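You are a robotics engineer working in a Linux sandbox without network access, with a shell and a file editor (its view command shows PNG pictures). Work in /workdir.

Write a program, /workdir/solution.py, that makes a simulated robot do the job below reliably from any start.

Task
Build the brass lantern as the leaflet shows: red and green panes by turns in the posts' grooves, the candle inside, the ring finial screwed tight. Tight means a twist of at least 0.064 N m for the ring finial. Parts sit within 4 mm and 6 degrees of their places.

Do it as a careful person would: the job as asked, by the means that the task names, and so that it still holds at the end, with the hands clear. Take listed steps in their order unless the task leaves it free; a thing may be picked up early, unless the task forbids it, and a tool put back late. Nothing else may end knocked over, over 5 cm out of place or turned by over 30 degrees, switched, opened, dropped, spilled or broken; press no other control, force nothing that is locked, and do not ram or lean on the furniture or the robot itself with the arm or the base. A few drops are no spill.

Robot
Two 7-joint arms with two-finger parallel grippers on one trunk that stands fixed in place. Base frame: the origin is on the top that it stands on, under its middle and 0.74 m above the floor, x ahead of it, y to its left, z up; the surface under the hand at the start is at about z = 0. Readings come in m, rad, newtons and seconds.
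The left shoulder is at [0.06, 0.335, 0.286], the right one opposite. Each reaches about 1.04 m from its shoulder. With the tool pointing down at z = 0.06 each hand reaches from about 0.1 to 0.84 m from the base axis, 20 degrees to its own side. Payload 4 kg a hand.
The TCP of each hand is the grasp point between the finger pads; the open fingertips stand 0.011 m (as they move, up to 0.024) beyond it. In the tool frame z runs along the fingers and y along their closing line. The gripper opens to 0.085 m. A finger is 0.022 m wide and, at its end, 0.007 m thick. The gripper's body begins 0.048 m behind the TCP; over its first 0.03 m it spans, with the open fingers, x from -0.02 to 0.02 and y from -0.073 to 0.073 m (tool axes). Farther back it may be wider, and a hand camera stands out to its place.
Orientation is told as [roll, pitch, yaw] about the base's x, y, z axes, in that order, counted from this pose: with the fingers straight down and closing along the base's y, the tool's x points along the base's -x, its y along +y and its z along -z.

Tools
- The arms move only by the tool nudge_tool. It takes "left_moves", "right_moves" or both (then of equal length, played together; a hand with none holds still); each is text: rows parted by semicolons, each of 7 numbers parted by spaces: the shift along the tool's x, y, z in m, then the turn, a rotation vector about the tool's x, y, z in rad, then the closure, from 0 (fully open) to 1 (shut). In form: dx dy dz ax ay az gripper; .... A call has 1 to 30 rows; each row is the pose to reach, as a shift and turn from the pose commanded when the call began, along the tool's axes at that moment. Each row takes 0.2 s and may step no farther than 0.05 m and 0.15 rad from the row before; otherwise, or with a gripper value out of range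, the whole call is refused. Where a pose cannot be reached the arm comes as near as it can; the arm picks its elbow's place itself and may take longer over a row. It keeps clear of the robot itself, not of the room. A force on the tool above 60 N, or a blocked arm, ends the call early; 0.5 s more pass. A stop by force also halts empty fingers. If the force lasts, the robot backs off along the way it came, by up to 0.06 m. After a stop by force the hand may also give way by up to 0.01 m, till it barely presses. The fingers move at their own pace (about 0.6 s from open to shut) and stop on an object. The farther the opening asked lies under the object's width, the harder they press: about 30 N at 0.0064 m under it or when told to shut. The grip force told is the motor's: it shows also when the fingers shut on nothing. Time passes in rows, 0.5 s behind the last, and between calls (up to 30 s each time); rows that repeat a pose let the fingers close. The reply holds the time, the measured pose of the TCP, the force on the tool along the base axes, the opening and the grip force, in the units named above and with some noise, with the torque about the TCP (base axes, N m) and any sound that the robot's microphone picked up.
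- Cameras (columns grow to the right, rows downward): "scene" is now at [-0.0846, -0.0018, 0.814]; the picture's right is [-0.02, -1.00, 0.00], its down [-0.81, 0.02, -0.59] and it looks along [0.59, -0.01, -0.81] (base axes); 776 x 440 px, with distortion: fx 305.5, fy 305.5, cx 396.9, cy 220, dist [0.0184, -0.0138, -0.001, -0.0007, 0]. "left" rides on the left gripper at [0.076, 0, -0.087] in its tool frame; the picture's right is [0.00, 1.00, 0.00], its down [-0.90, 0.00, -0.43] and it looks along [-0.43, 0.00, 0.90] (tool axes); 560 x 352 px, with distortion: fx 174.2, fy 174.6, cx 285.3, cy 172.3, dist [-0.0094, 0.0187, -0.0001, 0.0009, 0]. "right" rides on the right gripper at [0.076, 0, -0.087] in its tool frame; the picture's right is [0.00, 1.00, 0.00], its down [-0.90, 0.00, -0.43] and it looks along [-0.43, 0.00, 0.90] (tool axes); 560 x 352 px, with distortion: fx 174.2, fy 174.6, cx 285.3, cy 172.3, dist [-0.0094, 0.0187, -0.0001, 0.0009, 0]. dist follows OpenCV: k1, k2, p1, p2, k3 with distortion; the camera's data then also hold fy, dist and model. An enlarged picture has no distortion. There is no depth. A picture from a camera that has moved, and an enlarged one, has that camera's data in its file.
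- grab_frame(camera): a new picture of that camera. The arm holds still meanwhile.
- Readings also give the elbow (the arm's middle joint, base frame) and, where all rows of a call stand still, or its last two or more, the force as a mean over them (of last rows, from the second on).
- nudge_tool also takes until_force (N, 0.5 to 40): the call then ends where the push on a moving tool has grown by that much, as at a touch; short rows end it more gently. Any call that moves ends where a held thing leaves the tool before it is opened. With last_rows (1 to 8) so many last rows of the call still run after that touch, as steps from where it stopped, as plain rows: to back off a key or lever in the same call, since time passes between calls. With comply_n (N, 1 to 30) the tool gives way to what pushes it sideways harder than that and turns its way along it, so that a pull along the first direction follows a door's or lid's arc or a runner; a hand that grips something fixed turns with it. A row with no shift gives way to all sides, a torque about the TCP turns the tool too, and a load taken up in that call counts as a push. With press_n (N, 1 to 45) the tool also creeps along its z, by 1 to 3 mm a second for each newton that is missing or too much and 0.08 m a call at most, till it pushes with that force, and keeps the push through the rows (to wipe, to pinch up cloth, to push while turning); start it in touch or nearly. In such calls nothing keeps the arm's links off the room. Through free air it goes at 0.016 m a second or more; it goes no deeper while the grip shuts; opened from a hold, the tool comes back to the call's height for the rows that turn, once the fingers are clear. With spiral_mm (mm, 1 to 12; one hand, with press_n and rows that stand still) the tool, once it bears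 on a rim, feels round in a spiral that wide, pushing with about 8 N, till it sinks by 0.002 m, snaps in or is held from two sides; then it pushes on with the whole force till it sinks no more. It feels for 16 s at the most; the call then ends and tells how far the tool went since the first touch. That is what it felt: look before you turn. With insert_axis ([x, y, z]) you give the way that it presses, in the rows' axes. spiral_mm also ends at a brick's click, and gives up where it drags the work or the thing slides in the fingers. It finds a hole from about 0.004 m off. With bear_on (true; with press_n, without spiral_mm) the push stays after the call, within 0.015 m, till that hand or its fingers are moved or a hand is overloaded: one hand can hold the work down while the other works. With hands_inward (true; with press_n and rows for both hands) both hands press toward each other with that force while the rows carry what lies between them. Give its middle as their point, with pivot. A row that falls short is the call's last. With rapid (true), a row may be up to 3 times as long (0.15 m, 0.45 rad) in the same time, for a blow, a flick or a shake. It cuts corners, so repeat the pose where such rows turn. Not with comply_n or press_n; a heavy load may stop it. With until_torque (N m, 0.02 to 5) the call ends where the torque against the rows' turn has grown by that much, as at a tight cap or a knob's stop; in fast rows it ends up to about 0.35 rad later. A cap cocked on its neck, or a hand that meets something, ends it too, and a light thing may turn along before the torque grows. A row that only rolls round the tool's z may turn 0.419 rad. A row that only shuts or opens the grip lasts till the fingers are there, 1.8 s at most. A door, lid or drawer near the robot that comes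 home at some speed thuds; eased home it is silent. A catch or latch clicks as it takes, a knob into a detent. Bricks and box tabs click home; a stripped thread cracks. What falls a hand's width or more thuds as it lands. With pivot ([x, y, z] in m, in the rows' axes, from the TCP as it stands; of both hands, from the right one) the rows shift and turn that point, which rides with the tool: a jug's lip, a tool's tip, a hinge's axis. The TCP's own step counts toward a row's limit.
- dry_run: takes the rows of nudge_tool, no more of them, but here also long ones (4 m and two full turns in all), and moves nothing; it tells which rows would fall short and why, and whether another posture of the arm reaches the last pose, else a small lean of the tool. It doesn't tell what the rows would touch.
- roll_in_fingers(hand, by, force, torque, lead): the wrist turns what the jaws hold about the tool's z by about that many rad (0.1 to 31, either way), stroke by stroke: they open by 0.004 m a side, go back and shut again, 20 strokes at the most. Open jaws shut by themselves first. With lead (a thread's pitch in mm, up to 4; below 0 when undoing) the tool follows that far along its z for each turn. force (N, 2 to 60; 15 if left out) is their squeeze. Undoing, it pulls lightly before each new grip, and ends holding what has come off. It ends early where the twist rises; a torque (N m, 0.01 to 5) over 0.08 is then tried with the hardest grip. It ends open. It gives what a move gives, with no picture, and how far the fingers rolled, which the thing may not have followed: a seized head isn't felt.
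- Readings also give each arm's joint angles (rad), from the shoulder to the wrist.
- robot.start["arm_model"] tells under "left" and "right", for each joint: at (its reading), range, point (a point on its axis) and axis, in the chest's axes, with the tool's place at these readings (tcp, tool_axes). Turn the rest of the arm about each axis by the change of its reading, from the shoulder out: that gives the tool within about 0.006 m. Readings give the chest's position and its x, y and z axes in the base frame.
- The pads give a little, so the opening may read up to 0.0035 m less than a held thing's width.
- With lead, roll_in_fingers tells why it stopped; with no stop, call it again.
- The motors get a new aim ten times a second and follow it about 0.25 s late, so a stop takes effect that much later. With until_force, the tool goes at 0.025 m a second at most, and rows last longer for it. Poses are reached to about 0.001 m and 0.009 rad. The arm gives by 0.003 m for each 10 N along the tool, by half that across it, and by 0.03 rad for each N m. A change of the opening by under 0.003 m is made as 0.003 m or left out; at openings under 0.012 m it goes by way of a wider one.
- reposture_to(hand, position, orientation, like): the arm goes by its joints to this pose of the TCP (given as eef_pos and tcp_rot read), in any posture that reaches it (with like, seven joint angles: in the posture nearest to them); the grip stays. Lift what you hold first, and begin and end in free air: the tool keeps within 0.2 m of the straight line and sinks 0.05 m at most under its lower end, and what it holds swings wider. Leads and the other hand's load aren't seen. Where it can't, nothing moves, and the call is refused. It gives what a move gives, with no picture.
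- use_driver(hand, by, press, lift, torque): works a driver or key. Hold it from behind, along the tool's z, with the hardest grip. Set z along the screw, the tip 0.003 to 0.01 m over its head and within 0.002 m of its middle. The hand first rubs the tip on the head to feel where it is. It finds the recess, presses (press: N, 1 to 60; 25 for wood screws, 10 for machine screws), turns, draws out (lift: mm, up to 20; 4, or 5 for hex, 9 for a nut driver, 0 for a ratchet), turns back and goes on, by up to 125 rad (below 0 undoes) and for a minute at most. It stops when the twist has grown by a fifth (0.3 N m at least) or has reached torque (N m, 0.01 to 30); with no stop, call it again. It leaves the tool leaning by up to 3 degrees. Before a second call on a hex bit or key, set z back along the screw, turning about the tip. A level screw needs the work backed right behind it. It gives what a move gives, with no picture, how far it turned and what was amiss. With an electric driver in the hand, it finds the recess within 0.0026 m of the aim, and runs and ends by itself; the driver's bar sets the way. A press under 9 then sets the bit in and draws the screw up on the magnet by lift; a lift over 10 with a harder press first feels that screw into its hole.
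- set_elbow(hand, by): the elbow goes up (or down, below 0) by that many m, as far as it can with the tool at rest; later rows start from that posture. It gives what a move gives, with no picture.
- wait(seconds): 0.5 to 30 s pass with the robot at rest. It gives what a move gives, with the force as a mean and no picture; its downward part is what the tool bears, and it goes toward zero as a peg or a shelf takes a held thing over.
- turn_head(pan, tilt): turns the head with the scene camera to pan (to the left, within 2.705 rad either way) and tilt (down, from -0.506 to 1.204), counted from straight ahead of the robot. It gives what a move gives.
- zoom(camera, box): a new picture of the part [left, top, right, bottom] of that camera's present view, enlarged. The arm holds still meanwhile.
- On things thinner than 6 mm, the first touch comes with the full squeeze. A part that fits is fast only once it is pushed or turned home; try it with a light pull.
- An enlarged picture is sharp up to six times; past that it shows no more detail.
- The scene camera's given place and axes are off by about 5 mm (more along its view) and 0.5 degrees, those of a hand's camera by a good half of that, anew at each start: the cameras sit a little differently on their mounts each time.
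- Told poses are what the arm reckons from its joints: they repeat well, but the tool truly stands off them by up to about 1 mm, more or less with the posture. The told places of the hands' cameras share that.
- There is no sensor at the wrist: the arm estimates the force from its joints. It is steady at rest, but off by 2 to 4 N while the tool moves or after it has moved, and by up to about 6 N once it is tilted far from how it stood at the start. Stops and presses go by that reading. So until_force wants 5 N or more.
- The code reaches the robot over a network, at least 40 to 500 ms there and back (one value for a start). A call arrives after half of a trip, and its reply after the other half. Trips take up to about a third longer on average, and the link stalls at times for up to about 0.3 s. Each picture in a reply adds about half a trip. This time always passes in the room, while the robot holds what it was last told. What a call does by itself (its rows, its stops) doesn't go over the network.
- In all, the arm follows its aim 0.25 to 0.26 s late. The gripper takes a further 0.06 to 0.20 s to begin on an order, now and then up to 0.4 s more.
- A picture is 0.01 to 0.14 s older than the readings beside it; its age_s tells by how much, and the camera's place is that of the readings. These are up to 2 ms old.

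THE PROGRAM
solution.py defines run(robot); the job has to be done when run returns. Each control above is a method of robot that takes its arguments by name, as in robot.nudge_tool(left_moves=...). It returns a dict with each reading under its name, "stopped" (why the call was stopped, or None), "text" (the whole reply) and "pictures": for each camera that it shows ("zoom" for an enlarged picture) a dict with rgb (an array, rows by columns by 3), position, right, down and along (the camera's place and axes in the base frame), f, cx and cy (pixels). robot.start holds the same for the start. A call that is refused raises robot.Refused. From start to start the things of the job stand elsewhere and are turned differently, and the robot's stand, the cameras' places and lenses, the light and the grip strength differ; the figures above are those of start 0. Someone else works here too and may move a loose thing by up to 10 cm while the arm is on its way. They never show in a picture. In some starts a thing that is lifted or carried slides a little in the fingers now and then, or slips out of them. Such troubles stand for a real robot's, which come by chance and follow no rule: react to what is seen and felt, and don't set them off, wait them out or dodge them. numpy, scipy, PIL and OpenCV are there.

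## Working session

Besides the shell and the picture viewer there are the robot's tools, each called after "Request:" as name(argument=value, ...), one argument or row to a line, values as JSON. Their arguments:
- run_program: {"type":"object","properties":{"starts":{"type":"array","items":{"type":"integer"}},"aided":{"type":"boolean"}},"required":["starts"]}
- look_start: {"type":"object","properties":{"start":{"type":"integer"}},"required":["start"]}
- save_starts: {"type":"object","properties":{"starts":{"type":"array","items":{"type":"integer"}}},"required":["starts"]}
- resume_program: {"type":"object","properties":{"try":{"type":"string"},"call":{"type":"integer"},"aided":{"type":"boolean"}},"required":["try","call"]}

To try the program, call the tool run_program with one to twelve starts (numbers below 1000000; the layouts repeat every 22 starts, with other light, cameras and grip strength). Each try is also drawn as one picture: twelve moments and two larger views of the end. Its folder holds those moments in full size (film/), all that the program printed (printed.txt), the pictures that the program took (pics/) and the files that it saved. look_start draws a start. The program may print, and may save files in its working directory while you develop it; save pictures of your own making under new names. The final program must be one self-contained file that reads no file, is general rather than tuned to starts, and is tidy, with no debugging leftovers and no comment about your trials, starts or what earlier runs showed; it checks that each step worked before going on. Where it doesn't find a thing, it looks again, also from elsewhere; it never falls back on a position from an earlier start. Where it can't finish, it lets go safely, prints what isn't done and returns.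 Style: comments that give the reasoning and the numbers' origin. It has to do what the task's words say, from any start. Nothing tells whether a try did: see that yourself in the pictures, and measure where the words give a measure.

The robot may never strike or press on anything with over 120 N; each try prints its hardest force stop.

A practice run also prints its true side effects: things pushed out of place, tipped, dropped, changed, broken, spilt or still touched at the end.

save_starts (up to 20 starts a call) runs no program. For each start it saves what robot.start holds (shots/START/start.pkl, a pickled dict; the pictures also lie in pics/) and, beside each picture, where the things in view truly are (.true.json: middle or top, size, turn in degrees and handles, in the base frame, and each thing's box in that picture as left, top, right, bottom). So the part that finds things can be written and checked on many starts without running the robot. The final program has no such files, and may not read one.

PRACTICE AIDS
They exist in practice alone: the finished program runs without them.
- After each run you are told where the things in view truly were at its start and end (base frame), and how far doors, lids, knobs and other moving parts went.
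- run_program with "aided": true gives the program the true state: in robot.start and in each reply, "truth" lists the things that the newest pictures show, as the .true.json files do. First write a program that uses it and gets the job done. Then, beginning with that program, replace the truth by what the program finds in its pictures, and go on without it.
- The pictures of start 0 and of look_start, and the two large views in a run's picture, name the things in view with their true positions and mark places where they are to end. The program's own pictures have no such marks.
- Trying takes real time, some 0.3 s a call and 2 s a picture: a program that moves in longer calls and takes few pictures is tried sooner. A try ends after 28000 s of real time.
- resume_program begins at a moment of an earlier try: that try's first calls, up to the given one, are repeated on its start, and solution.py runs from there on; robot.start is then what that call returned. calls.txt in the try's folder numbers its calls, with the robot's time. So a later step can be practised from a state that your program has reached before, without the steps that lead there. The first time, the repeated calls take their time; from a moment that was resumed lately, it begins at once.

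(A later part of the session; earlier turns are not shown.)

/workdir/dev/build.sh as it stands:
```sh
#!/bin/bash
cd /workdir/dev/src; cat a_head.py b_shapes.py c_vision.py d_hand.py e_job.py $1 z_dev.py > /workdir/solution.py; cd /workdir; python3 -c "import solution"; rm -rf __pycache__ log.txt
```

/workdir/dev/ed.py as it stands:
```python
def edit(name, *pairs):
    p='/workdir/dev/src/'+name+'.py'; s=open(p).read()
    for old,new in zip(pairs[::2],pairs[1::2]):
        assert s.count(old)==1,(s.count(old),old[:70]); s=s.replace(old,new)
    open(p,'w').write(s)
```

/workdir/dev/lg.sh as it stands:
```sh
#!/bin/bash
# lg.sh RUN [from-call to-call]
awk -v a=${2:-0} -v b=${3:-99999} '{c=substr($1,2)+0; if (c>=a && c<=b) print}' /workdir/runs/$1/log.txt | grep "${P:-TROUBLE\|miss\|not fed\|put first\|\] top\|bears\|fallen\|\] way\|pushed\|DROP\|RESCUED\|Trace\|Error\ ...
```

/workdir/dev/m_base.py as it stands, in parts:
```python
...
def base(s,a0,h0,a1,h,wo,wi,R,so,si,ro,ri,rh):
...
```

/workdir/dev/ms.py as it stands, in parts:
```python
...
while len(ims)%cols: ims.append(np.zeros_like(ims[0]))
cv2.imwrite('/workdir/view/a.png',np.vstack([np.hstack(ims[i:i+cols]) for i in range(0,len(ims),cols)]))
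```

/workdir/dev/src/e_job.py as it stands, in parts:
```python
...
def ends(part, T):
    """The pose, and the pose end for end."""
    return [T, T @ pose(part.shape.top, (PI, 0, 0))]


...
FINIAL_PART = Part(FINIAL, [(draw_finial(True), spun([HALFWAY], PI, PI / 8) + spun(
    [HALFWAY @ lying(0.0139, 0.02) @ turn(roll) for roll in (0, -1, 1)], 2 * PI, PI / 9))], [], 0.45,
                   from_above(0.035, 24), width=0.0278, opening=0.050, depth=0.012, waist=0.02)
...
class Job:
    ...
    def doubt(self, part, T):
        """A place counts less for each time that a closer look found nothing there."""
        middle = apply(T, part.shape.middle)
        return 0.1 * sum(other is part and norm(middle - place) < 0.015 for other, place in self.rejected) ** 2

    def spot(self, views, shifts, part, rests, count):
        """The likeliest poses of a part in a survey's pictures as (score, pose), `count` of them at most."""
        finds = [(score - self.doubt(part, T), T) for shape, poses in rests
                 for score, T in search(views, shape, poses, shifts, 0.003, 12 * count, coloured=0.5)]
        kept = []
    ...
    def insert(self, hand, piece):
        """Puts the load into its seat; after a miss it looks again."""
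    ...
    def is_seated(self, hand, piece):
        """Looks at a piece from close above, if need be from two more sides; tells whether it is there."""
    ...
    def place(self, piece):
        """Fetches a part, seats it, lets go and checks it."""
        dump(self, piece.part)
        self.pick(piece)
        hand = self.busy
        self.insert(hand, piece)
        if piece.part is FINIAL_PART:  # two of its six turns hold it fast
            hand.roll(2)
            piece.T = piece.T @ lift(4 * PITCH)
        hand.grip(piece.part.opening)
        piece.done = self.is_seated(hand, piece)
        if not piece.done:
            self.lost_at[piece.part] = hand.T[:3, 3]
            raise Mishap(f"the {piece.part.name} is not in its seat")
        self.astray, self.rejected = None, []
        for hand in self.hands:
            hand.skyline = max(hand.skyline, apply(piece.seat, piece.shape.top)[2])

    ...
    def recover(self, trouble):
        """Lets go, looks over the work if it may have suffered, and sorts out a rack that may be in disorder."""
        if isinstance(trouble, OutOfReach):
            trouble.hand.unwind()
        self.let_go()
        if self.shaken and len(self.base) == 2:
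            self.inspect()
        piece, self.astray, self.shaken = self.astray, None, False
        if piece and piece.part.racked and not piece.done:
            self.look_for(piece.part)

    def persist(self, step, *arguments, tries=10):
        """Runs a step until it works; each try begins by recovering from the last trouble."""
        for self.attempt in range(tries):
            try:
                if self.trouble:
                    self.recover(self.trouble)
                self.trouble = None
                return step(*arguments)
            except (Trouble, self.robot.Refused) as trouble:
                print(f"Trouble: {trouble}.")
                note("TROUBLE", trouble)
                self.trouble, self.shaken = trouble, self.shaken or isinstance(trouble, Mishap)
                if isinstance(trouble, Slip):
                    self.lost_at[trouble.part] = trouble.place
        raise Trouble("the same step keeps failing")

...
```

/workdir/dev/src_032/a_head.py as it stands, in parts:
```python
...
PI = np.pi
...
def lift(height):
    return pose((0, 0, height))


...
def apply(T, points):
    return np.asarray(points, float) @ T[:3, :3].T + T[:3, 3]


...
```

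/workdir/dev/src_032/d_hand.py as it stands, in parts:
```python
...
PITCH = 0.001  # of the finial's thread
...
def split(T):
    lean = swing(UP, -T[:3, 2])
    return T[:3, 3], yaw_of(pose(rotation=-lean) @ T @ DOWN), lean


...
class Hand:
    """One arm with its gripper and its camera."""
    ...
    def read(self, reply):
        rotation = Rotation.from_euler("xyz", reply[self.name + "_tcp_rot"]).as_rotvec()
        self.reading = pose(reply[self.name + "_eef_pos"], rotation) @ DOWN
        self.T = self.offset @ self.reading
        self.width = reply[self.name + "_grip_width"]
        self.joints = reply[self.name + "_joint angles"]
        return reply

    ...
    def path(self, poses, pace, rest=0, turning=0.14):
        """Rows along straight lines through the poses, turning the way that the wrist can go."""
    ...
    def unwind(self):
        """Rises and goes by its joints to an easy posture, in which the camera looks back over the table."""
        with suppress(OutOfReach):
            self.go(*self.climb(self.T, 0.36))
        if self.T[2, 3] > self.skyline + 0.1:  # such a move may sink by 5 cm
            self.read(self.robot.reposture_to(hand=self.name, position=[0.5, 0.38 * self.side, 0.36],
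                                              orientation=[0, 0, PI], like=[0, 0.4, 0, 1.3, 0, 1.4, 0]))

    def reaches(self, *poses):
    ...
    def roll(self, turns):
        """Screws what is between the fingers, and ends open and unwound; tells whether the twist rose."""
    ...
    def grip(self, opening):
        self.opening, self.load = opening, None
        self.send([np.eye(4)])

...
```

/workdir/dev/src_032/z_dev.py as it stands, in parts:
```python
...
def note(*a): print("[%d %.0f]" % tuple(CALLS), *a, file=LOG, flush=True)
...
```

```bash
cd /workdir; python3 - <<'E'
import glob
D=[]
for f in glob.glob('runs/*/calls.txt'):
    L=[l.split() for l in open(f) if l[0].isdigit()]
    for a,b in zip(L,L[1:]):
        if b[3]=='roll_in_fingers': D.append((round(float(b[1])-float(a[1]),1),f.split('/')[1]))
D.sort(); print(len(D),[d for d,_ in D]); print(D[-5:])
E
grep -h -A1 "\. roll_" runs/032_start57/log.txt runs/032_start95/log.txt | cut -c1-330
```

```text
90 [11.5, 11.5, 11.9, 11.9, 12.0, 12.0, 12.0, 12.0, 12.0, 12.0, 12.1, 12.2, 12.2, 12.2, 12.2, 12.2, 12.3, 20.7, 34.1, 48.4, 48.9, 49.1, 49.1, 49.2, 49.2, 49.2, 49.2, 49.2, 49.2, 49.2, 49.4, 49.4, 49.4, 49.5, 49.5, 49.7, 49.7, 49.8, 49.9, 49.9, 50.0, 50.0, 50.0, 50.0, 50.0, 50.1, 50.3, 50.9, 58.1, 58.4, 58.5, 58.5, 58.7, 58.7, 58.8, 58.8, 58.9, 58.9, 58.9, 59.0, 59.0, 59.0, 59.1, 59.2, 59.2, 59.2, 59.3, 59.3, 59.3, 59.3, 59.3, 59.3, 59.3, 59.4, 59.4, 59.4, 59.5, 59.5, 59.6, 59.8, 59.8, 59.8, 59.9, 59.9, 59.9, 59.9, 59.9, 60.1, 60.1, 60.1]
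[(59.9, '022_start3'), (59.9, '023_start3'), (60.1, '014_start9'), (60.1, '018_start6'), (60.1, '025_start47')]
[391 934]    . roll_ r [0.5661 0.0111 0.2485] F [0.2, 1.2, -0.6] M [-0.12, -0.06, -0.05] w 0.0412 q7 -0.005  {'fingers rolled': 12.566, 'strokes': 6}
[391 934]    T ['fingers rolled: 12.566', 'strokes: 6']
--
[398 993]    . roll_ r [0.5647 0.0141 0.245 ] F [-0.2, -0.5, 1.1] M [0.22, 0.03, -0.1] w 0.0416 q7 -2.721  {'fingers rolled': 12.566, 'strokes': 5}
[398 993]    T ['fingers rolled: 12.566', 'strokes: 5']
--
[402 1059]    . roll_ r [0.5658 0.0125 0.2461] F [-0.4, -0.7, -0.9] M [0.09, -0.06, -0.15] w 0.0416 q7 0.127  {'fingers rolled': 12.566, 'strokes': 6}
[402 1059]    T ['fingers rolled: 12.566', 'strokes: 6']
--
[406 1076]    . roll_ r [0.5661 0.0105 0.2472] F [-0.4, -1.1, 1.2] M [0.21, 0.06, -0.21] w 0.0416 q7 -0.058 the twist at the wrist rose to the torque asked for {'fingers rolled': 0.035, 'strokes': 2}
[406 1076]    T ['fingers rolled: 0.035', 'strokes: 2', 'stopped: the twist at the wrist rose to the torque asked for']
--
[303 726]    . roll_ r [0.48   0.0024 0.2502] F [0.1, 1.5, 1.6] M [-0.35, -0.07, 0.01] w 0.0415 q7 -2.656  {'fingers rolled': 12.566, 'strokes': 5}
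[303 726]    T ['fingers rolled: 12.566', 'strokes: 5']
--
[310 797]    . roll_ r [0.4792 0.001  0.2462] F [1.0, 1.6, -0.2] M [-0.26, 0.2, -0.11] w 0.0415 q7 0.052  {'fingers rolled': 12.566, 'strokes': 6}
[310 797]    T ['fingers rolled: 12.566', 'strokes: 6']
--
[314 852]    . roll_ r [0.4807 0.0016 0.2461] F [0.3, 2.5, 0.8] M [-0.57, 0.11, 0.03] w 0.0415 q7 -2.625  {'fingers rolled': 12.566, 'strokes': 5}
[314 852]    T ['fingers rolled: 12.566', 'strokes: 5']
--
[318 870]    . roll_ r [0.4805 0.0026 0.2468] F [0.3, 1.6, 1.4] M [-0.52, 0.13, -0.02] w 0.0415 q7 -0.29 the twist at the wrist rose to the torque asked for {'fingers rolled': 0.035, 'strokes': 2}
[318 870]    T ['fingers rolled: 0.035', 'strokes: 2', 'stopped: the twist at the wrist rose to the torque asked for']
```

```bash
cd /workdir; python3 - <<'E'
import sys; sys.path.insert(0,'/workdir/dev'); from ed import edit
edit('e_job','''        if piece.part is FINIAL_PART:  # two of its six turns hold it fast
            hand.roll(2)
            piece.T = piece.T @ lift(4 * PITCH)
        hand.grip(piece.part.opening)
        piece.done = self.is_seated(hand, piece)
        if not piece.done:
            self.lost_at[piece.part] = hand.T[:3, 3]
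            raise''','''        self.lost_at[piece.part] = (self.base[hand] @ piece.seat)[:3, 3]
        if piece.part is FINIAL_PART:  # two of its six turns hold it fast
            piece.T = piece.T @ lift(4 * PITCH)
            hand.roll(2)
        hand.grip(piece.part.opening)
        piece.done = self.is_seated(hand, piece)
        if not piece.done:
            raise''',
'''            trouble.hand.unwind()
''','''            trouble.hand.unwind()
        elif not isinstance(trouble, Trouble):  # a refused call may have been broken off midway
            for hand in self.hands:
                hand.read(self.robot.wait(seconds=0.5))
''','''                self.trouble, self.shaken = trouble, self.shaken or isinstance(trouble, Mishap)
''','''                self.trouble = trouble
                self.shaken |= isinstance(trouble, (Mishap, self.robot.Refused))
''','''        """A place counts less for each time that a closer look found nothing there."""
        middle = apply(T, part.shape.middle)
        return 0.1 * sum(other is part and norm(middle - place) < 0.015 for other, place in self.rejected) ** 2
''','''        """A place counts less for each time that a closer look found nothing there.

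        The leaflet's stand reaches to 0.33 m ahead of the robot, and what is seen there is a drawing.
        """
        middle = apply(T, part.shape.middle)
        misses = sum(other is part and norm(middle - place) < 0.015 for other, place in self.rejected)
        return 0.1 * misses ** 2 + (middle[0] < 0.33 and abs(middle[1]) < 0.3)
''')
edit('d_hand','''            self.read(self.robot.reposture_to(hand=self.name, position=[0.5, 0.38 * self.side, 0.36],
                                              orientation=[0, 0, PI], like=[0, 0.4, 0, 1.3, 0, 1.4, 0]))
''','''            with suppress(self.robot.Refused):  # the posture that it has will often do
                self.read(self.robot.reposture_to(hand=self.name, position=[0.5, 0.38 * self.side, 0.36],
                                                  orientation=[0, 0, PI], like=[0, 0.4, 0, 1.3, 0, 1.4, 0]))
''')
E
dev/build.sh; cat dev/build.sh dev/mk.py; cat dev/src/t_a.py; cat dev/final.py; P='TROUBLE\|believe red\|leaning\|sorted\|survey red' W=150 dev/lg.sh 032_start56 | grep -B4 -A10 TROUBLE;  P='TROUBLE\|believe red\|leaning\|sorted\|survey red' W=150 dev/lg.sh 032_start105 | grep -B4 -A10 TROUBLE; grep "survey [rg]" runs/032_start56/log.txt runs/032_start105/log.txt | head -4 | cut -c1-250
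```

```text
#!/bin/bash
cd /workdir/dev/src; cat a_head.py b_shapes.py c_vision.py d_hand.py e_job.py $1 z_dev.py > /workdir/solution.py; cd /workdir; python3 -c "import solution"; rm -rf __pycache__ log.txt
# mk.py extra.py name=run:call ... → writes dev/src/t_gen.py with the states as literals
import sys,pickle
out=''
for a in sys.argv[2:]:
    n,r=a.split('='); r,c=r.split(':'); out+=f"{n} = {pickle.load(open(f'/workdir/runs/{r}/states.pkl','rb'))[int(c)]!r}\n"
open('/workdir/dev/src/t_gen.py','w').write(out+open('/workdir/dev/src/'+sys.argv[1]).read())
_feed = Job.feed_pane
def feed(hand, view, seat, attempt):
    load = hand.load
    def foot(along, height, tilt=0.0, across=0.0):
        return seat @ pose((along, across, load.part.depth + height), (0, tilt, 0)) @ inv(load.held)
    def where():
        D = inv(seat) @ hand.T @ load.held
        return "%s %s" % ((D[:3, 3] * 1000).round(1), np.degrees(rotation_of(D)).round(1))
    side = min((1, -1), key=lambda side: hand.strain(foot(0, 0.012, 0.21 * side)))
    if not hand.feel(foot(-0.012 * side, HOVER - 0.002), foot(-0.012 * side, -0.012), pace=0.002): return False
    sunk = seat[2, 3] + load.part.depth - (hand.T @ load.held)[2, 3]
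    T, pads = lift(sunk) @ view.tool @ load.held, view.tool @ lift(0.014)
    score, U = locate([view], load.part.shape, T, [T], grid((0.012, 0), 0.001, pads[:3, [0, 2]].T), HELD_TOUCHED, pads)
    load.held = inv(view.tool) @ (U if score > GOOD else T); tilt = 0.21 * side
    for across in (0, 0.0012, -0.0012, 0.0024, -0.0024, 0):
        hand.go(lift(max(foot(0, 0.012)[2, 3] - hand.T[2, 3], 0)) @ hand.T, foot(-0.002 * side, 0.011, tilt, across), pace=0.015)
        pre = where()
        hit = hand.feel(foot(-0.002 * side, 0.008, tilt, across), foot(-0.002 * side, -0.0005, tilt, across),
                        foot(0.004 * side, -0.0005, tilt, across), foot(0.004 * side, -0.007, 0, across), foot(0, -0.013))
        note("FEED side", side, "across", across * 1000, "HIT" if hit else "ok ", "pre", pre, "end", where())
        if hit: hand.look(apply(seat, [(-0.03, 0, 0.104), (0.03, 0, 0.104)]), 0.004)
    return not hit
Job.feed_pane = staticmethod(feed)
def run(robot):
    j = restore(robot, S6)
    for _ in range(4): j.place_next()
import re
src=''.join(open(f'/workdir/dev/src/{n}.py').read() for n in ('a_head','b_shapes','c_vision','d_hand','e_job'))
out=[l for l in src.split('\n') if not re.search(r'(^\s*|: |; )(note|mark|dump)\(',l)]
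open('/workdir/dev/final_solution.py','w').write('\n'.join(out))
print(len(src.split('\n'))-len(out),'lines stripped;',len(out),'left')
[222 466] leaning 0.82 0.82 [0.01 0.   1.  ] [0.01 0.   1.  ]
[240 508] sorted green pane 0.78 mid [492.9 187.9  57.2] [-0.01  0.01  1.  ]
[242 534] leaning 0.3 0.31 [-0.01 -0.01  1.  ] [-0.01 -0.02  1.  ]
[242 534] believe red pane 0.34 tint 0.85 [325.4 485.7   7.8] y108.8 t0.8 [-0.01 -0.01  1.  ]
[242 534] TROUBLE the red pane is not where it was seen
[249 548] sorted green pane 0.86 mid [491.6 187.3  57.4] [ 0.01 -0.    1.  ]
[249 548] sorted red pane 0.8 mid [562.7 188.4  57.4] [-0.01  0.02  1.  ]
[251 584] leaning 0.85 0.86 [-0.  0.  1.] [-0.  0.  1.]
[251 584] believe red pane 0.89 tint 0.96 [562.6 189.7   7.8] y91.2 t0.3 [-0.  0.  1.]
[265 616] leaning 0.84 0.85 [-0.  0.  1.] [-0.  0.  1.]
[169 320] believe red pane 0.82 tint 0.95 [439.6 105.5   8.1] y86.5 t0.2 [-0.  0.  1.]
[183 354] leaning 0.77 0.78 [-0.  0.  1.] [-0.  0.  1.]
[197 386] leaning 0.23 0.24 [-0. -0.  1.] [-0.09 -0.05  0.99]
[197 386] believe red pane 0.26 tint 0.68 [393.2 417.    8. ] y113.9 t0.3 [-0. -0.  1.]
[197 386] TROUBLE the red pane is not where it was seen
[204 399] sorted red pane 0.47 mid [365.8 379.1  30.2] [0.91 0.4  0.13]
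[206 435] leaning 0.79 0.79 [0. 0. 1.] [-0.  0.  1.]
[206 435] believe red pane 0.84 tint 0.96 [578.6  97.1   8. ] y86.2 t0.1 [0. 0. 1.]
[220 467] leaning 0.81 0.81 [0. 0. 1.] [0. 0. 1.]
[240 516] sorted green pane 0.83 mid [542.3  99.5  57.6] [ 0.03 -0.    1.  ]
[240 516] sorted red pane 0.81 mid [613.5  95.3  57.2] [-0. -0.  1.]
[242 549] leaning 0.83 0.84 [0. 0. 1.] [0. 0. 1.]
[242 549] believe red pane 0.86 tint 0.97 [613.   94.7   7.9] y86.3 t0.3 [0. 0. 1.]
[256 581] leaning 0.76 0.8 [0.01 0.   1.  ] [-0.01  0.    1.  ]
runs/032_start56/log.txt:[26 55] survey red pane [(0.78, '[527. 191.   8.] y90.0 t0.0'), (0.7, '[383. 185.   8.] y90.0 t0.0'), (0.46, '[323. 500.   8.] y97.5 t0.0'), (0.46, '[353. 497.   8.] y112.5 t0.0')]
runs/032_start56/log.txt:[26 55] survey green pane [(0.76, '[422. 188.   8.] y90.0 t0.0'), (0.71, '[491. 188.   8.] y90.0 t0.0'), (0.64, '[455. 185.   8.] y90.0 t0.0')]
runs/032_start56/log.txt:[47 96] survey roof [(0.59, '[ 364. -354.    4.] y6.0 t0.0')]
runs/032_start105/log.txt:[26 53] survey red pane [(0.86, '[437. 104.   8.] y90.0 t0.0'), (0.68, '[581. 101.   8.] y90.0 t0.0'), (0.54, '[392. 419.   8.] y112.5 t0.0'), (0.54, '[374. 377.   8.] y82.5 t0.0')]
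```

```bash
cd /workdir; python3 - <<'E'
import sys; sys.path.insert(0,'/workdir/dev'); from ed import edit
edit('e_job','''        elif not isinstance(trouble, Trouble):  # a refused call may have been broken off midway
''','''        if isinstance(trouble, self.robot.Refused):  # the call may have been broken off midway
''')
E
cat > dev/src/t_ref.py <<'E'


# ---- dev: a roll that is broken off, in about half of the starts
_roll = Hand.roll; ONCE = []
def roll(self, turns):
    if not ONCE and int(abs(self.robot.start["left_eef_pos"][0]) * 1e4) % 2:
        ONCE.append(1); self.load = None
        self.robot.roll_in_fingers(hand=self.name, by=4.0, force=15, torque=0.1, lead=1)
        note("INJECTED"); raise self.robot.Refused("injected: the call was broken off")
    return _roll(self, turns)
Hand.roll = roll
E
dev/build.sh t_ref.py; df -h /workdir | tail -1; du -sh runs
```

```text
/dev/vda        252G  2.4G   79G   3% /
692M	runs
```

Request:
run_program(
  starts=[118,111,112,116,119,120,121,126],
)

```text
start 118: the program ran to its end; ended at 914 s after 395 calls; force stops 0; side effects: none; picture: runs/033_start118/film.png
truly, at the start (base frame, m): lantern base middle [0.572, 0.063, 0.013], turned 117.0 degrees; grooved post middle [0.451, -0.21, 0.067], turned 0.0 degrees; grooved post middle [0.45, -0.157, 0.067], turned 0.0 degrees; grooved post middle [0.45, -0.104, 0.067], turned 0.0 degrees; grooved post middle [0.507, -0.21, 0.067], turned 0.0 degrees; grooved post middle [0.506, -0.157, 0.067], turned 0.0 degrees; grooved post middle [0.506, -0.104, 0.067], turned 0.0 degrees; red pane middle [0.62, 0.244, 0.058], turned 89.0 degrees; green pane middle [0.55, 0.245, 0.058], turned 89.0 degrees; red pane middle [0.585, 0.244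, 0.058], turned 89.0 degrees; green pane middle [0.48, 0.246, 0.058], turned 89.0 degrees; red pane middle [0.445, 0.246, 0.058], turned 89.0 degrees; green pane middle [0.515, 0.245, 0.058], turned 89.0 degrees; candle cup middle [0.687, -0.357, 0.014], turned 28.0 degrees; lantern candle middle [0.595, -0.23, 0.039], turned 90.0 degrees; lantern crown middle [0.585, 0.426, 0.022], turned 151.0 degrees
truly, at the end (base frame, m): lantern base middle [0.572, 0.063, 0.013], turned 117.0 degrees; grooved post middle [0.545, 0.116, 0.071], turned 116.0 degrees; grooved post middle [0.599, 0.009, 0.072], turned -64.0 degrees; grooved post middle [0.605, 0.112, 0.071], turned 56.0 degrees; grooved post middle [0.513, 0.066, 0.071], turned 176.0 degrees; grooved post middle [0.539, 0.013, 0.072], turned -124.0 degrees; grooved post middle [0.631, 0.059, 0.072], turned -4.0 degrees; red pane middle [0.616, 0.033, 0.076], turned 57.0 degrees; green pane middle [0.619, 0.087, 0.076], turned 116.0 degrees; red pane middle [0.525, 0.039, 0.076], turned -63.0 degrees; green pane middle [0.528, 0.091, 0.076], turned 57.0 degrees; red pane middle [0.575, 0.116, 0.076], turned 176.0 degrees; green pane middle [0.569, 0.01, 0.076], turned 177.0 degrees; candle cup middle [0.572, 0.062, 0.026], turned 55.0 degrees; lantern candle middle [0.572, 0.062, 0.049], turned 112.0 degrees; lantern crown middle [0.572, 0.063, 0.134], turned 174.0 degrees
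Trouble: the post slipped out of the fingers.
Trouble: injected: the call was broken off.
The lantern is built, and its finial is tight.

start 111: the program ran to its end; ended at 859 s after 336 calls; force stops 0; side effects: none; picture: runs/033_start111/film.png
truly, at the start (base frame, m): lantern base middle [0.544, -0.047, 0.013], turned -153.0 degrees; grooved post middle [0.451, -0.31, 0.067], turned 0.0 degrees; grooved post middle [0.451, -0.257, 0.067], turned 0.0 degrees; grooved post middle [0.451, -0.204, 0.067], turned 0.0 degrees; grooved post middle [0.507, -0.31, 0.067], turned 0.0 degrees; grooved post middle [0.507, -0.257, 0.067], turned 0.0 degrees; grooved post middle [0.507, -0.204, 0.067], turned 0.0 degrees; red pane middle [0.604, 0.124, 0.058], turned 76.0 degrees; green pane middle [0.536, 0.14, 0.058], turned 76.0 degrees; red pane middle [0.57, 0.132, 0.058], turned 76.0 degrees; green pane middle [0.468, 0.157, 0.058], turned 76.0 degrees; red pane middle [0.434, 0.165, 0.058], turned 76.0 degrees; green pane middle [0.502, 0.149, 0.058], turned 76.0 degrees; candle cup middle [0.678, -0.426, 0.014], turned 152.0 degrees; lantern candle middle [0.611, -0.289, 0.039], turned 56.0 degrees; lantern crown middle [0.588, 0.345, 0.022], turned 177.0 degrees
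truly, at the end (base frame, m): lantern base middle [0.544, -0.047, 0.013], turned -153.0 degrees; grooved post middle [0.597, -0.02, 0.071], turned 26.0 degrees; grooved post middle [0.548, 0.012, 0.071], turned 86.0 degrees; grooved post middle [0.594, -0.08, 0.071], turned -34.0 degrees; grooved post middle [0.494, -0.015, 0.071], turned 146.0 degrees; grooved post middle [0.541, -0.107, 0.071], turned -93.0 degrees; grooved post middle [0.491, -0.075, 0.071], turned -153.0 degrees; red pane middle [0.568, -0.095, 0.076], turned 26.0 degrees; green pane middle [0.597, -0.05, 0.076], turned 87.0 degrees; red pane middle [0.491, -0.045, 0.076], turned 87.0 degrees; green pane middle [0.52, 0.0, 0.076], turned 26.0 degrees; red pane middle [0.573, -0.003, 0.076], turned 146.0 degrees; green pane middle [0.515, -0.092, 0.076], turned 147.0 degrees; candle cup middle [0.544, -0.047, 0.026], turned 179.0 degrees; lantern candle middle [0.544, -0.046, 0.049], turned 82.0 degrees; lantern crown middle [0.544, -0.047, 0.134], turned 145.0 degrees
Trouble: injected: the call was broken off.
The lantern is built, and its finial is tight.

start 112: the program ran to its end; ended at 866 s after 356 calls; force stops 0; side effects: none; picture: runs/033_start112/film.png
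truly, at the start (base frame, m): lantern base middle [0.567, 0.034, 0.013], turned -18.0 degrees; grooved post middle [0.447, -0.271, 0.067], turned -2.0 degrees; grooved post middle [0.448, -0.218, 0.067], turned -2.0 degrees; grooved post middle [0.45, -0.165, 0.067], turned -2.0 degrees; grooved post middle [0.503, -0.273, 0.067], turned -2.0 degrees; grooved post middle [0.504, -0.22, 0.067], turned -2.0 degrees; grooved post middle [0.506, -0.167, 0.067], turned -2.0 degrees; red pane middle [0.618, 0.233, 0.058], turned 102.0 degrees; green pane middle [0.549, 0.219, 0.058], turned 102.0 degrees; red pane middle [0.584, 0.226, 0.058], turned 102.0 degrees; green pane middle [0.481, 0.205, 0.058], turned 102.0 degrees; red pane middle [0.447, 0.198, 0.058], turned 102.0 degrees; green pane middle [0.515, 0.212, 0.058], turned 102.0 degrees; candle cup middle [0.57, -0.4, 0.022], turned -163.0 degrees; lantern candle middle [0.616, -0.252, 0.039], turned -1.0 degrees; lantern crown middle [0.436, 0.34, 0.022], turned 130.0 degrees
truly, at the end (base frame, m): lantern base middle [0.567, 0.034, 0.013], turned -18.0 degrees; grooved post middle [0.624, 0.015, 0.071], turned -19.0 degrees; grooved post middle [0.555, 0.092, 0.071], turned 101.0 degrees; grooved post middle [0.612, 0.074, 0.071], turned 42.0 degrees; grooved post middle [0.58, -0.024, 0.072], turned -77.0 degrees; grooved post middle [0.511, 0.052, 0.071], turned 161.0 degrees; grooved post middle [0.524, -0.006, 0.072], turned -138.0 degrees; red pane middle [0.603, -0.006, 0.076], turned 42.0 degrees; green pane middle [0.619, 0.045, 0.076], turned 103.0 degrees; red pane middle [0.516, 0.023, 0.076], turned 102.0 degrees; green pane middle [0.531, 0.073, 0.076], turned 41.0 degrees; red pane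 middle [0.583, 0.085, 0.076], turned 162.0 degrees; green pane middle [0.552, -0.017, 0.076], turned 163.0 degrees; lantern candle middle [0.567, 0.033, 0.049], turned 11.0 degrees; lantern crown middle [0.567, 0.034, 0.134], turned 160.0 degrees; lantern dome middle [0.567, 0.034, 0.175], turned -138.0 degrees
Trouble: injected: the call was broken off.
The lantern is built, and its finial is tight.

start 116: the program ran to its end; ended at 834 s after 354 calls; force stops 0; side effects: none; picture: runs/033_start116/film.png
truly, at the start (base frame, m): lantern base middle [0.576, 0.072, 0.013], turned -168.0 degrees; grooved post middle [0.451, -0.21, 0.067], turned 0.0 degrees; grooved post middle [0.45, -0.157, 0.067], turned 0.0 degrees; grooved post middle [0.45, -0.104, 0.067], turned 0.0 degrees; grooved post middle [0.507, -0.21, 0.067], turned 0.0 degrees; grooved post middle [0.506, -0.157, 0.067], turned 0.0 degrees; grooved post middle [0.506, -0.104, 0.067], turned 0.0 degrees; red pane middle [0.613, 0.236, 0.058], turned 88.0 degrees; green pane middle [0.543, 0.239, 0.058], turned 88.0 degrees; red pane middle [0.578, 0.238, 0.058], turned 88.0 degrees; green pane middle [0.473, 0.241, 0.058], turned 88.0 degrees; red pane middle [0.438, 0.242, 0.058], turned 88.0 degrees; green pane middle [0.508, 0.24, 0.058], turned 88.0 degrees; candle cup middle [0.633, -0.28, 0.022], turned -152.0 degrees; lantern candle middle [0.572, -0.202, 0.039], turned -143.0 degrees; lantern crown middle [0.627, 0.391, 0.022], turned -140.0 degrees
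truly, at the end (base frame, m): lantern base middle [0.576, 0.072, 0.013], turned -168.0 degrees; grooved post middle [0.616, 0.027, 0.071], turned -49.0 degrees; grooved post middle [0.594, 0.129, 0.071], turned 72.0 degrees; grooved post middle [0.634, 0.085, 0.071], turned 12.0 degrees; grooved post middle [0.536, 0.116, 0.071], turned 131.0 degrees; grooved post middle [0.558, 0.015, 0.071], turned -108.0 degrees; grooved post middle [0.518, 0.059, 0.071], turned -168.0 degrees; red pane middle [0.587, 0.02, 0.076], turned -169.0 degrees; green pane middle [0.627, 0.055, 0.076], turned 72.0 degrees; red pane middle [0.525, 0.088, 0.076], turned 72.0 degrees; green pane middle [0.565, 0.124, 0.076], turned -169.0 degrees; red pane middle [0.615, 0.108, 0.076], turned 132.0 degrees; green pane middle [0.537, 0.036, 0.076], turned 132.0 degrees; candle cup middle [0.576, 0.072, 0.026], turned -140.0 degrees; lantern candle middle [0.576, 0.073, 0.049], turned -130.0 degrees; lantern crown middle [0.576, 0.072, 0.134], turned -170.0 degrees
Trouble: injected: the call was broken off.
The lantern is built, and its finial is tight.

start 119: the program ran to its end; ended at 884 s after 361 calls; force stops 0; side effects: none; picture: runs/033_start119/film.png
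truly, at the start (base frame, m): lantern base middle [0.424, -0.001, 0.013], turned 31.0 degrees; grooved post middle [0.401, -0.26, 0.067], turned 0.0 degrees; grooved post middle [0.401, -0.207, 0.067], turned 0.0 degrees; grooved post middle [0.4, -0.154, 0.067], turned 0.0 degrees; grooved post middle [0.457, -0.26, 0.067], turned 0.0 degrees; grooved post middle [0.457, -0.207, 0.067], turned 0.0 degrees; grooved post middle [0.456, -0.154, 0.067], turned 0.0 degrees; red pane middle [0.567, 0.237, 0.058], turned 91.0 degrees; green pane middle [0.497, 0.236, 0.058], turned 91.0 degrees; red pane middle [0.532, 0.237, 0.058], turned 91.0 degrees; green pane middle [0.427, 0.235, 0.058], turned 91.0 degrees; red pane middle [0.392, 0.235, 0.058], turned 91.0 degrees; green pane middle [0.462, 0.236, 0.058], turned 91.0 degrees; candle cup middle [0.533, -0.423, 0.014], turned -172.0 degrees; lantern candle middle [0.52, -0.237, 0.039], turned -168.0 degrees; lantern crown middle [0.547, 0.401, 0.022], turned -72.0 degrees
truly, at the end (base frame, m): lantern base middle [0.424, -0.001, 0.013], turned 31.0 degrees; grooved post middle [0.475, 0.03, 0.071], turned 30.0 degrees; grooved post middle [0.423, 0.059, 0.071], turned 90.0 degrees; grooved post middle [0.372, -0.031, 0.071], turned -150.0 degrees; grooved post middle [0.476, -0.03, 0.071], turned -30.0 degrees; grooved post middle [0.372, 0.029, 0.071], turned 150.0 degrees; grooved post middle [0.424, -0.06, 0.071], turned -90.0 degrees; red pane middle [0.451, -0.046, 0.076], turned 30.0 degrees; green pane middle [0.477, 0.0, 0.076], turned 90.0 degrees; red pane middle [0.37, -0.002, 0.076], turned 90.0 degrees; green pane middle [0.396, 0.045, 0.076], turned 30.0 degrees; red pane middle [0.45,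 0.046, 0.076], turned 150.0 degrees; green pane middle [0.398, -0.047, 0.076], turned 151.0 degrees; candle cup middle [0.425, 0.0, 0.026], turned -158.0 degrees; lantern candle middle [0.425, 0.0, 0.049], turned -137.0 degrees; lantern crown middle [0.424, -0.001, 0.134], turned -91.0 degrees
Trouble: the red pane is not where it was seen.
The lantern is built, and its finial is tight.

start 120: the program ran to its end; ended at 951 s after 401 calls; force stops 0; side effects: none; picture: runs/033_start120/film.png
truly, at the start (base frame, m): lantern base middle [0.505, 0.116, 0.013], turned -103.0 degrees; grooved post middle [0.45, -0.16, 0.067], turned 0.0 degrees; grooved post middle [0.45, -0.107, 0.067], turned 0.0 degrees; grooved post middle [0.45, -0.054, 0.067], turned 0.0 degrees; grooved post middle [0.506, -0.16, 0.067], turned 0.0 degrees; grooved post middle [0.506, -0.107, 0.067], turned 0.0 degrees; grooved post middle [0.506, -0.054, 0.067], turned 0.0 degrees; red pane middle [0.609, 0.295, 0.058], turned 92.0 degrees; green pane middle [0.539, 0.292, 0.058], turned 92.0 degrees; red pane middle [0.574, 0.294, 0.058], turned 92.0 degrees; green pane middle [0.469, 0.289, 0.058], turned 92.0 degrees; red pane middle [0.434, 0.288, 0.058], turned 92.0 degrees; green pane middle [0.504, 0.291, 0.058], turned 92.0 degrees; candle cup middle [0.67, -0.269, 0.014], turned 26.0 degrees; lantern candle middle [0.564, -0.209, 0.039], turned 19.0 degrees; lantern crown middle [0.638, 0.403, 0.021], turned -1.0 degrees
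truly, at the end (base frame, m): lantern base middle [0.505, 0.116, 0.013], turned -103.0 degrees; grooved post middle [0.549, 0.074, 0.071], turned -44.0 degrees; grooved post middle [0.562, 0.133, 0.071], turned 16.0 degrees; grooved post middle [0.491, 0.058, 0.071], turned -104.0 degrees; grooved post middle [0.462, 0.157, 0.071], turned 136.0 degrees; grooved post middle [0.519, 0.174, 0.071], turned 76.0 degrees; grooved post middle [0.448, 0.098, 0.071], turned -163.0 degrees; red pane middle [0.52, 0.064, 0.076], turned 16.0 degrees; green pane middle [0.557, 0.104, 0.076], turned 77.0 degrees; red pane middle [0.454, 0.128, 0.076], turned 77.0 degrees; green pane middle [0.489, 0.167, 0.076], turned -164.0 degrees; red pane middle [0.541, 0.155, 0.076], turned 136.0 degrees; green pane middle [0.469, 0.077, 0.076], turned 137.0 degrees; candle cup middle [0.505, 0.115, 0.026], turned 42.0 degrees; lantern candle middle [0.505, 0.115, 0.049], turned 31.0 degrees; lantern crown middle [0.505, 0.116, 0.134], turned 15.0 degrees
Trouble: the red pane is not where it was seen.
Trouble: the crown slipped out of the fingers.
The lantern is built, and its finial is tight.

start 121: the program ran to its end; ended at 761 s after 318 calls; force stops 0; side effects: none; picture: runs/033_start121/film.png
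truly, at the start (base frame, m): lantern base middle [0.478, 0.016, 0.013], turned 124.0 degrees; grooved post middle [0.4, -0.26, 0.067], turned 0.0 degrees; grooved post middle [0.4, -0.207, 0.067], turned 0.0 degrees; grooved post middle [0.4, -0.154, 0.067], turned 0.0 degrees; grooved post middle [0.456, -0.26, 0.067], turned 0.0 degrees; grooved post middle [0.456, -0.207, 0.067], turned 0.0 degrees; grooved post middle [0.456, -0.154, 0.067], turned 0.0 degrees; red pane middle [0.569, 0.209, 0.058], turned 88.0 degrees; green pane middle [0.499, 0.211, 0.058], turned 88.0 degrees; red pane middle [0.534, 0.21, 0.058], turned 88.0 degrees; green pane middle [0.429, 0.214, 0.058], turned 88.0 degrees; red pane middle [0.394, 0.215, 0.058], turned 88.0 degrees; green pane middle [0.464, 0.212, 0.058], turned 88.0 degrees; candle cup middle [0.427, -0.426, 0.014], turned -40.0 degrees; lantern candle middle [0.518, -0.265, 0.039], turned 148.0 degrees; lantern crown middle [0.529, 0.398, 0.022], turned -53.0 degrees
truly, at the end (base frame, m): lantern base middle [0.478, 0.016, 0.013], turned 124.0 degrees; grooved post middle [0.504, 0.07, 0.071], turned 64.0 degrees; grooved post middle [0.537, 0.021, 0.071], turned 4.0 degrees; grooved post middle [0.452, -0.037, 0.071], turned -116.0 degrees; grooved post middle [0.444, 0.066, 0.071], turned 123.0 degrees; grooved post middle [0.511, -0.033, 0.071], turned -57.0 degrees; grooved post middle [0.418, 0.012, 0.071], turned -176.0 degrees; red pane middle [0.482, -0.037, 0.076], turned -177.0 degrees; green pane middle [0.526, -0.007, 0.076], turned 64.0 degrees; red pane middle [0.43, 0.04, 0.076], turned 64.0 degrees; green pane middle [0.473, 0.069, 0.076], turned -176.0 degrees; red pane middle [0.521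, 0.047, 0.076], turned 124.0 degrees; green pane middle [0.434, -0.014, 0.076], turned 124.0 degrees; candle cup middle [0.478, 0.016, 0.026], turned -35.0 degrees; lantern candle middle [0.478, 0.016, 0.049], turned 152.0 degrees; lantern crown middle [0.478, 0.017, 0.134], turned -58.0 degrees
The lantern is built, and its finial is tight.

start 126: the program ran to its end; ended at 831 s after 325 calls; force stops 0; side effects: none; picture: runs/033_start126/film.png
truly, at the start (base frame, m): lantern base middle [0.457, -0.03, 0.013], turned -87.0 degrees; grooved post middle [0.451, -0.31, 0.067], turned 0.0 degrees; grooved post middle [0.451, -0.257, 0.067], turned 0.0 degrees; grooved post middle [0.451, -0.204, 0.067], turned 0.0 degrees; grooved post middle [0.507, -0.31, 0.067], turned 0.0 degrees; grooved post middle [0.507, -0.257, 0.067], turned 0.0 degrees; grooved post middle [0.507, -0.204, 0.067], turned 0.0 degrees; red pane middle [0.608, 0.152, 0.058], turned 85.0 degrees; green pane middle [0.538, 0.158, 0.058], turned 85.0 degrees; red pane middle [0.573, 0.155, 0.058], turned 85.0 degrees; green pane middle [0.469, 0.164, 0.058], turned 85.0 degrees; red pane middle [0.434, 0.167, 0.058], turned 85.0 degrees; green pane middle [0.504, 0.161, 0.058], turned 85.0 degrees; candle cup middle [0.57, -0.478, 0.014], turned 168.0 degrees; lantern candle middle [0.632, -0.34, 0.039], turned -30.0 degrees; lantern crown middle [0.555, 0.319, 0.022], turned 76.0 degrees
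truly, at the end (base frame, m): lantern base middle [0.457, -0.03, 0.013], turned -87.0 degrees; grooved post middle [0.507, 0.002, 0.072], turned 34.0 degrees; grooved post middle [0.454, 0.029, 0.071], turned 93.0 degrees; grooved post middle [0.51, -0.057, 0.072], turned -27.0 degrees; grooved post middle [0.404, -0.003, 0.071], turned 153.0 degrees; grooved post middle [0.46, -0.09, 0.072], turned -87.0 degrees; grooved post middle [0.407, -0.063, 0.071], turned -147.0 degrees; red pane middle [0.487, -0.075, 0.076], turned 34.0 degrees; green pane middle [0.51, -0.027, 0.076], turned 93.0 degrees; red pane middle [0.404, -0.033, 0.076], turned 93.0 degrees; green pane middle [0.428, 0.014, 0.076], turned 34.0 degrees; red pane middle [0.481, 0.017, 0.076], turned 153.0 degrees; green pane middle [0.433, -0.078, 0.076], turned 153.0 degrees; candle cup middle [0.458, -0.03, 0.026], turned -160.0 degrees; lantern candle middle [0.458, -0.031, 0.049], turned 2.0 degrees; lantern crown middle [0.457, -0.03, 0.134], turned 90.0 degrees
The lantern is built, and its finial is tight.
```

```bash
cd /workdir; for s in 118 111 112 116 119 120 121 126; do echo == $s; P='TROUBLE\|miss\|not in\|put first\|bears\|pushed\|Trace\|end real' W=140 dev/lg.sh 033_start$s; grep "\] top" runs/033_start$s/log.txt | tail -1 | cut -c1-170; done
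```

```text
== 118
[173 305] TROUBLE the post slipped out of the fingers
[351 703] TROUBLE injected: the call was broken off
[382 900] bears stopped in row 6 (right hand): the torque grew by the amount asked; the commanded pose is now the measured one
[395 914] end real 2247 cpu 89
[393 908] top [  0.5   0.1 119.5] y-2.7 t1.2 | [  0.8   0.3 135.1] y-0.1 t0.2 | [  0.3   0.2 208.3] y0.0 t0.6
== 111
[247 535] miss 0.0 [ -0.2  -0.6 100.4] 0.5
[295 649] TROUBLE injected: the call was broken off
[323 841] bears stopped in row 6 (right hand): the torque grew by the amount asked; the commanded pose is now the measured one
[336 859] end real 2097 cpu 42
[334 853] top [ -0.5   0.1 119.4] y-2.0 t0.1 | [ -0.    0.4 134.8] y60.2 t0.2 | [ -0.4   0.1 208.3] y0.0 t0.4
== 112
[206 413] miss 0.0 [ -1.9  -1.3 101.2] 0.4
[236 484] miss 0.0 [  0.5   1.3 101.1] 0.5
[238 491] miss 0.0008 [  0.7   1.7 101. ] 0.4
[313 660] TROUBLE injected: the call was broken off
[343 850] bears stopped in row 6 (right hand): the torque grew by the amount asked; the commanded pose is now the measured one
[356 866] end real 2098 cpu 47
[354 860] top [ -0.   -0.1 119.6] y-2.2 t0.9 | [  0.7   0.3 135.7] y0.1 t0.3 | [ -0.3  -0.3 207.9] y-0.0 t0.8
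== 116
[312 632] TROUBLE injected: the call was broken off
[341 819] bears stopped in row 4 (right hand): the torque grew by the amount asked; the commanded pose is now the measured one
[354 834] end real 2048 cpu 85
[352 828] top [  0.2   0.3 119.3] y-1.9 t0.7 | [  0.4   0.2 135.9] y-0.0 t0.5 | [ -0.   -0.6 207.5] y0.1 t1.0
== 119
[208 396] miss 0.0 [ 3.9 -0.2 99.8] 0.3
[252 498] TROUBLE the red pane is not where it was seen
[348 869] bears stopped in row 7 (right hand): the torque grew by the amount asked; the commanded pose is now the measured one
[361 884] end real 2149 cpu 78
[359 878] top [ -0.2  -0.2 119.6] y-2.0 t0.4 | [  0.2   0.1 135.3] y0.2 t0.2 | [ -0.   -0.2 208.4] y-0.0 t0.7
== 120
[136 249] not in [ 1.4  0.2 12.5]
[266 530] pushed home -0.3
[277 547] TROUBLE the red pane is not where it was seen
[320 657] TROUBLE the crown slipped out of the fingers
[388 936] bears stopped in row 8 (right hand): the torque grew by the amount asked; the commanded pose is now the measured one
[401 951] end real 2233 cpu 95
[399 945] top [ -0.2   0.2 119.6] y-1.9 t0.3 | [ -0.1   0.3 135.1] y0.3 t0.4 | [ -0.    0.1 208.3] y0.0 t0.6
== 121
[305 746] bears stopped in row 8 (right hand): the torque grew by the amount asked; the commanded pose is now the measured one
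[318 760] end real 1890 cpu 41
[316 755] top [  0.2  -0.  119.6] y-1.9 t0.2 | [  0.5   0.4 135.2] y0.5 t0.3 | [ -0.   -0.6 208.1] y-0.0 t1.0
== 126
[231 481] miss 0.0 [ -3.3   0.4 100.7] 0.3
[312 816] bears stopped in row 13 (right hand): the torque grew by the amount asked; the commanded pose is now the measured one
[325 831] end real 2063 cpu 41
[323 826] top [ -0.5   0.3 119.3] y-2.3 t0.3 | [ -0.    0.4 135. ] y-0.2 t0.1 | [ -0.3   0.4 208.5] y0.0 t0.5
```

```bash
cd /workdir; cat > dev/ends.py <<'E'
# ends.py PREFIX → view/a.png: the lantern at the end of each try, from the film's large views
import sys,glob,cv2,numpy as np
ims=[]
for d in sorted(glob.glob(f'/workdir/runs/{sys.argv[1]}_start*')):
    im=cv2.imread(d+'/film.png'); im=im[620:980,0:640].copy(); cv2.putText(im,d.split('start')[1],(5,28),0,0.9,(0,255,255),2); ims.append(cv2.resize(im,None,fx=0.75,fy=0.75,interpolation=cv2.INTER_AREA))
while len(ims)%3: ims.append(ims[0]*0)
cv2.imwrite('/workdir/view/a.png',np.vstack([np.hstack(ims[i:i+3]) for i in range(0,len(ims),3)]))
E
python3 dev/ends.py 033; ls runs/033_start118 runs/033_start118/film | head -40
```

```text
runs/033_start118:
calls.txt
film
film.png
log.txt
pics
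printed.txt
shots.pkl
solution.py
states.pkl

runs/033_start118/film:
00_0s.png
01_33s.png
02_74s.png
03_111s.png
04_145s.png
05_182s.png
06_261s.png
07_329s.png
08_418s.png
09_526s.png
10_771s.png
11_914s.png
```

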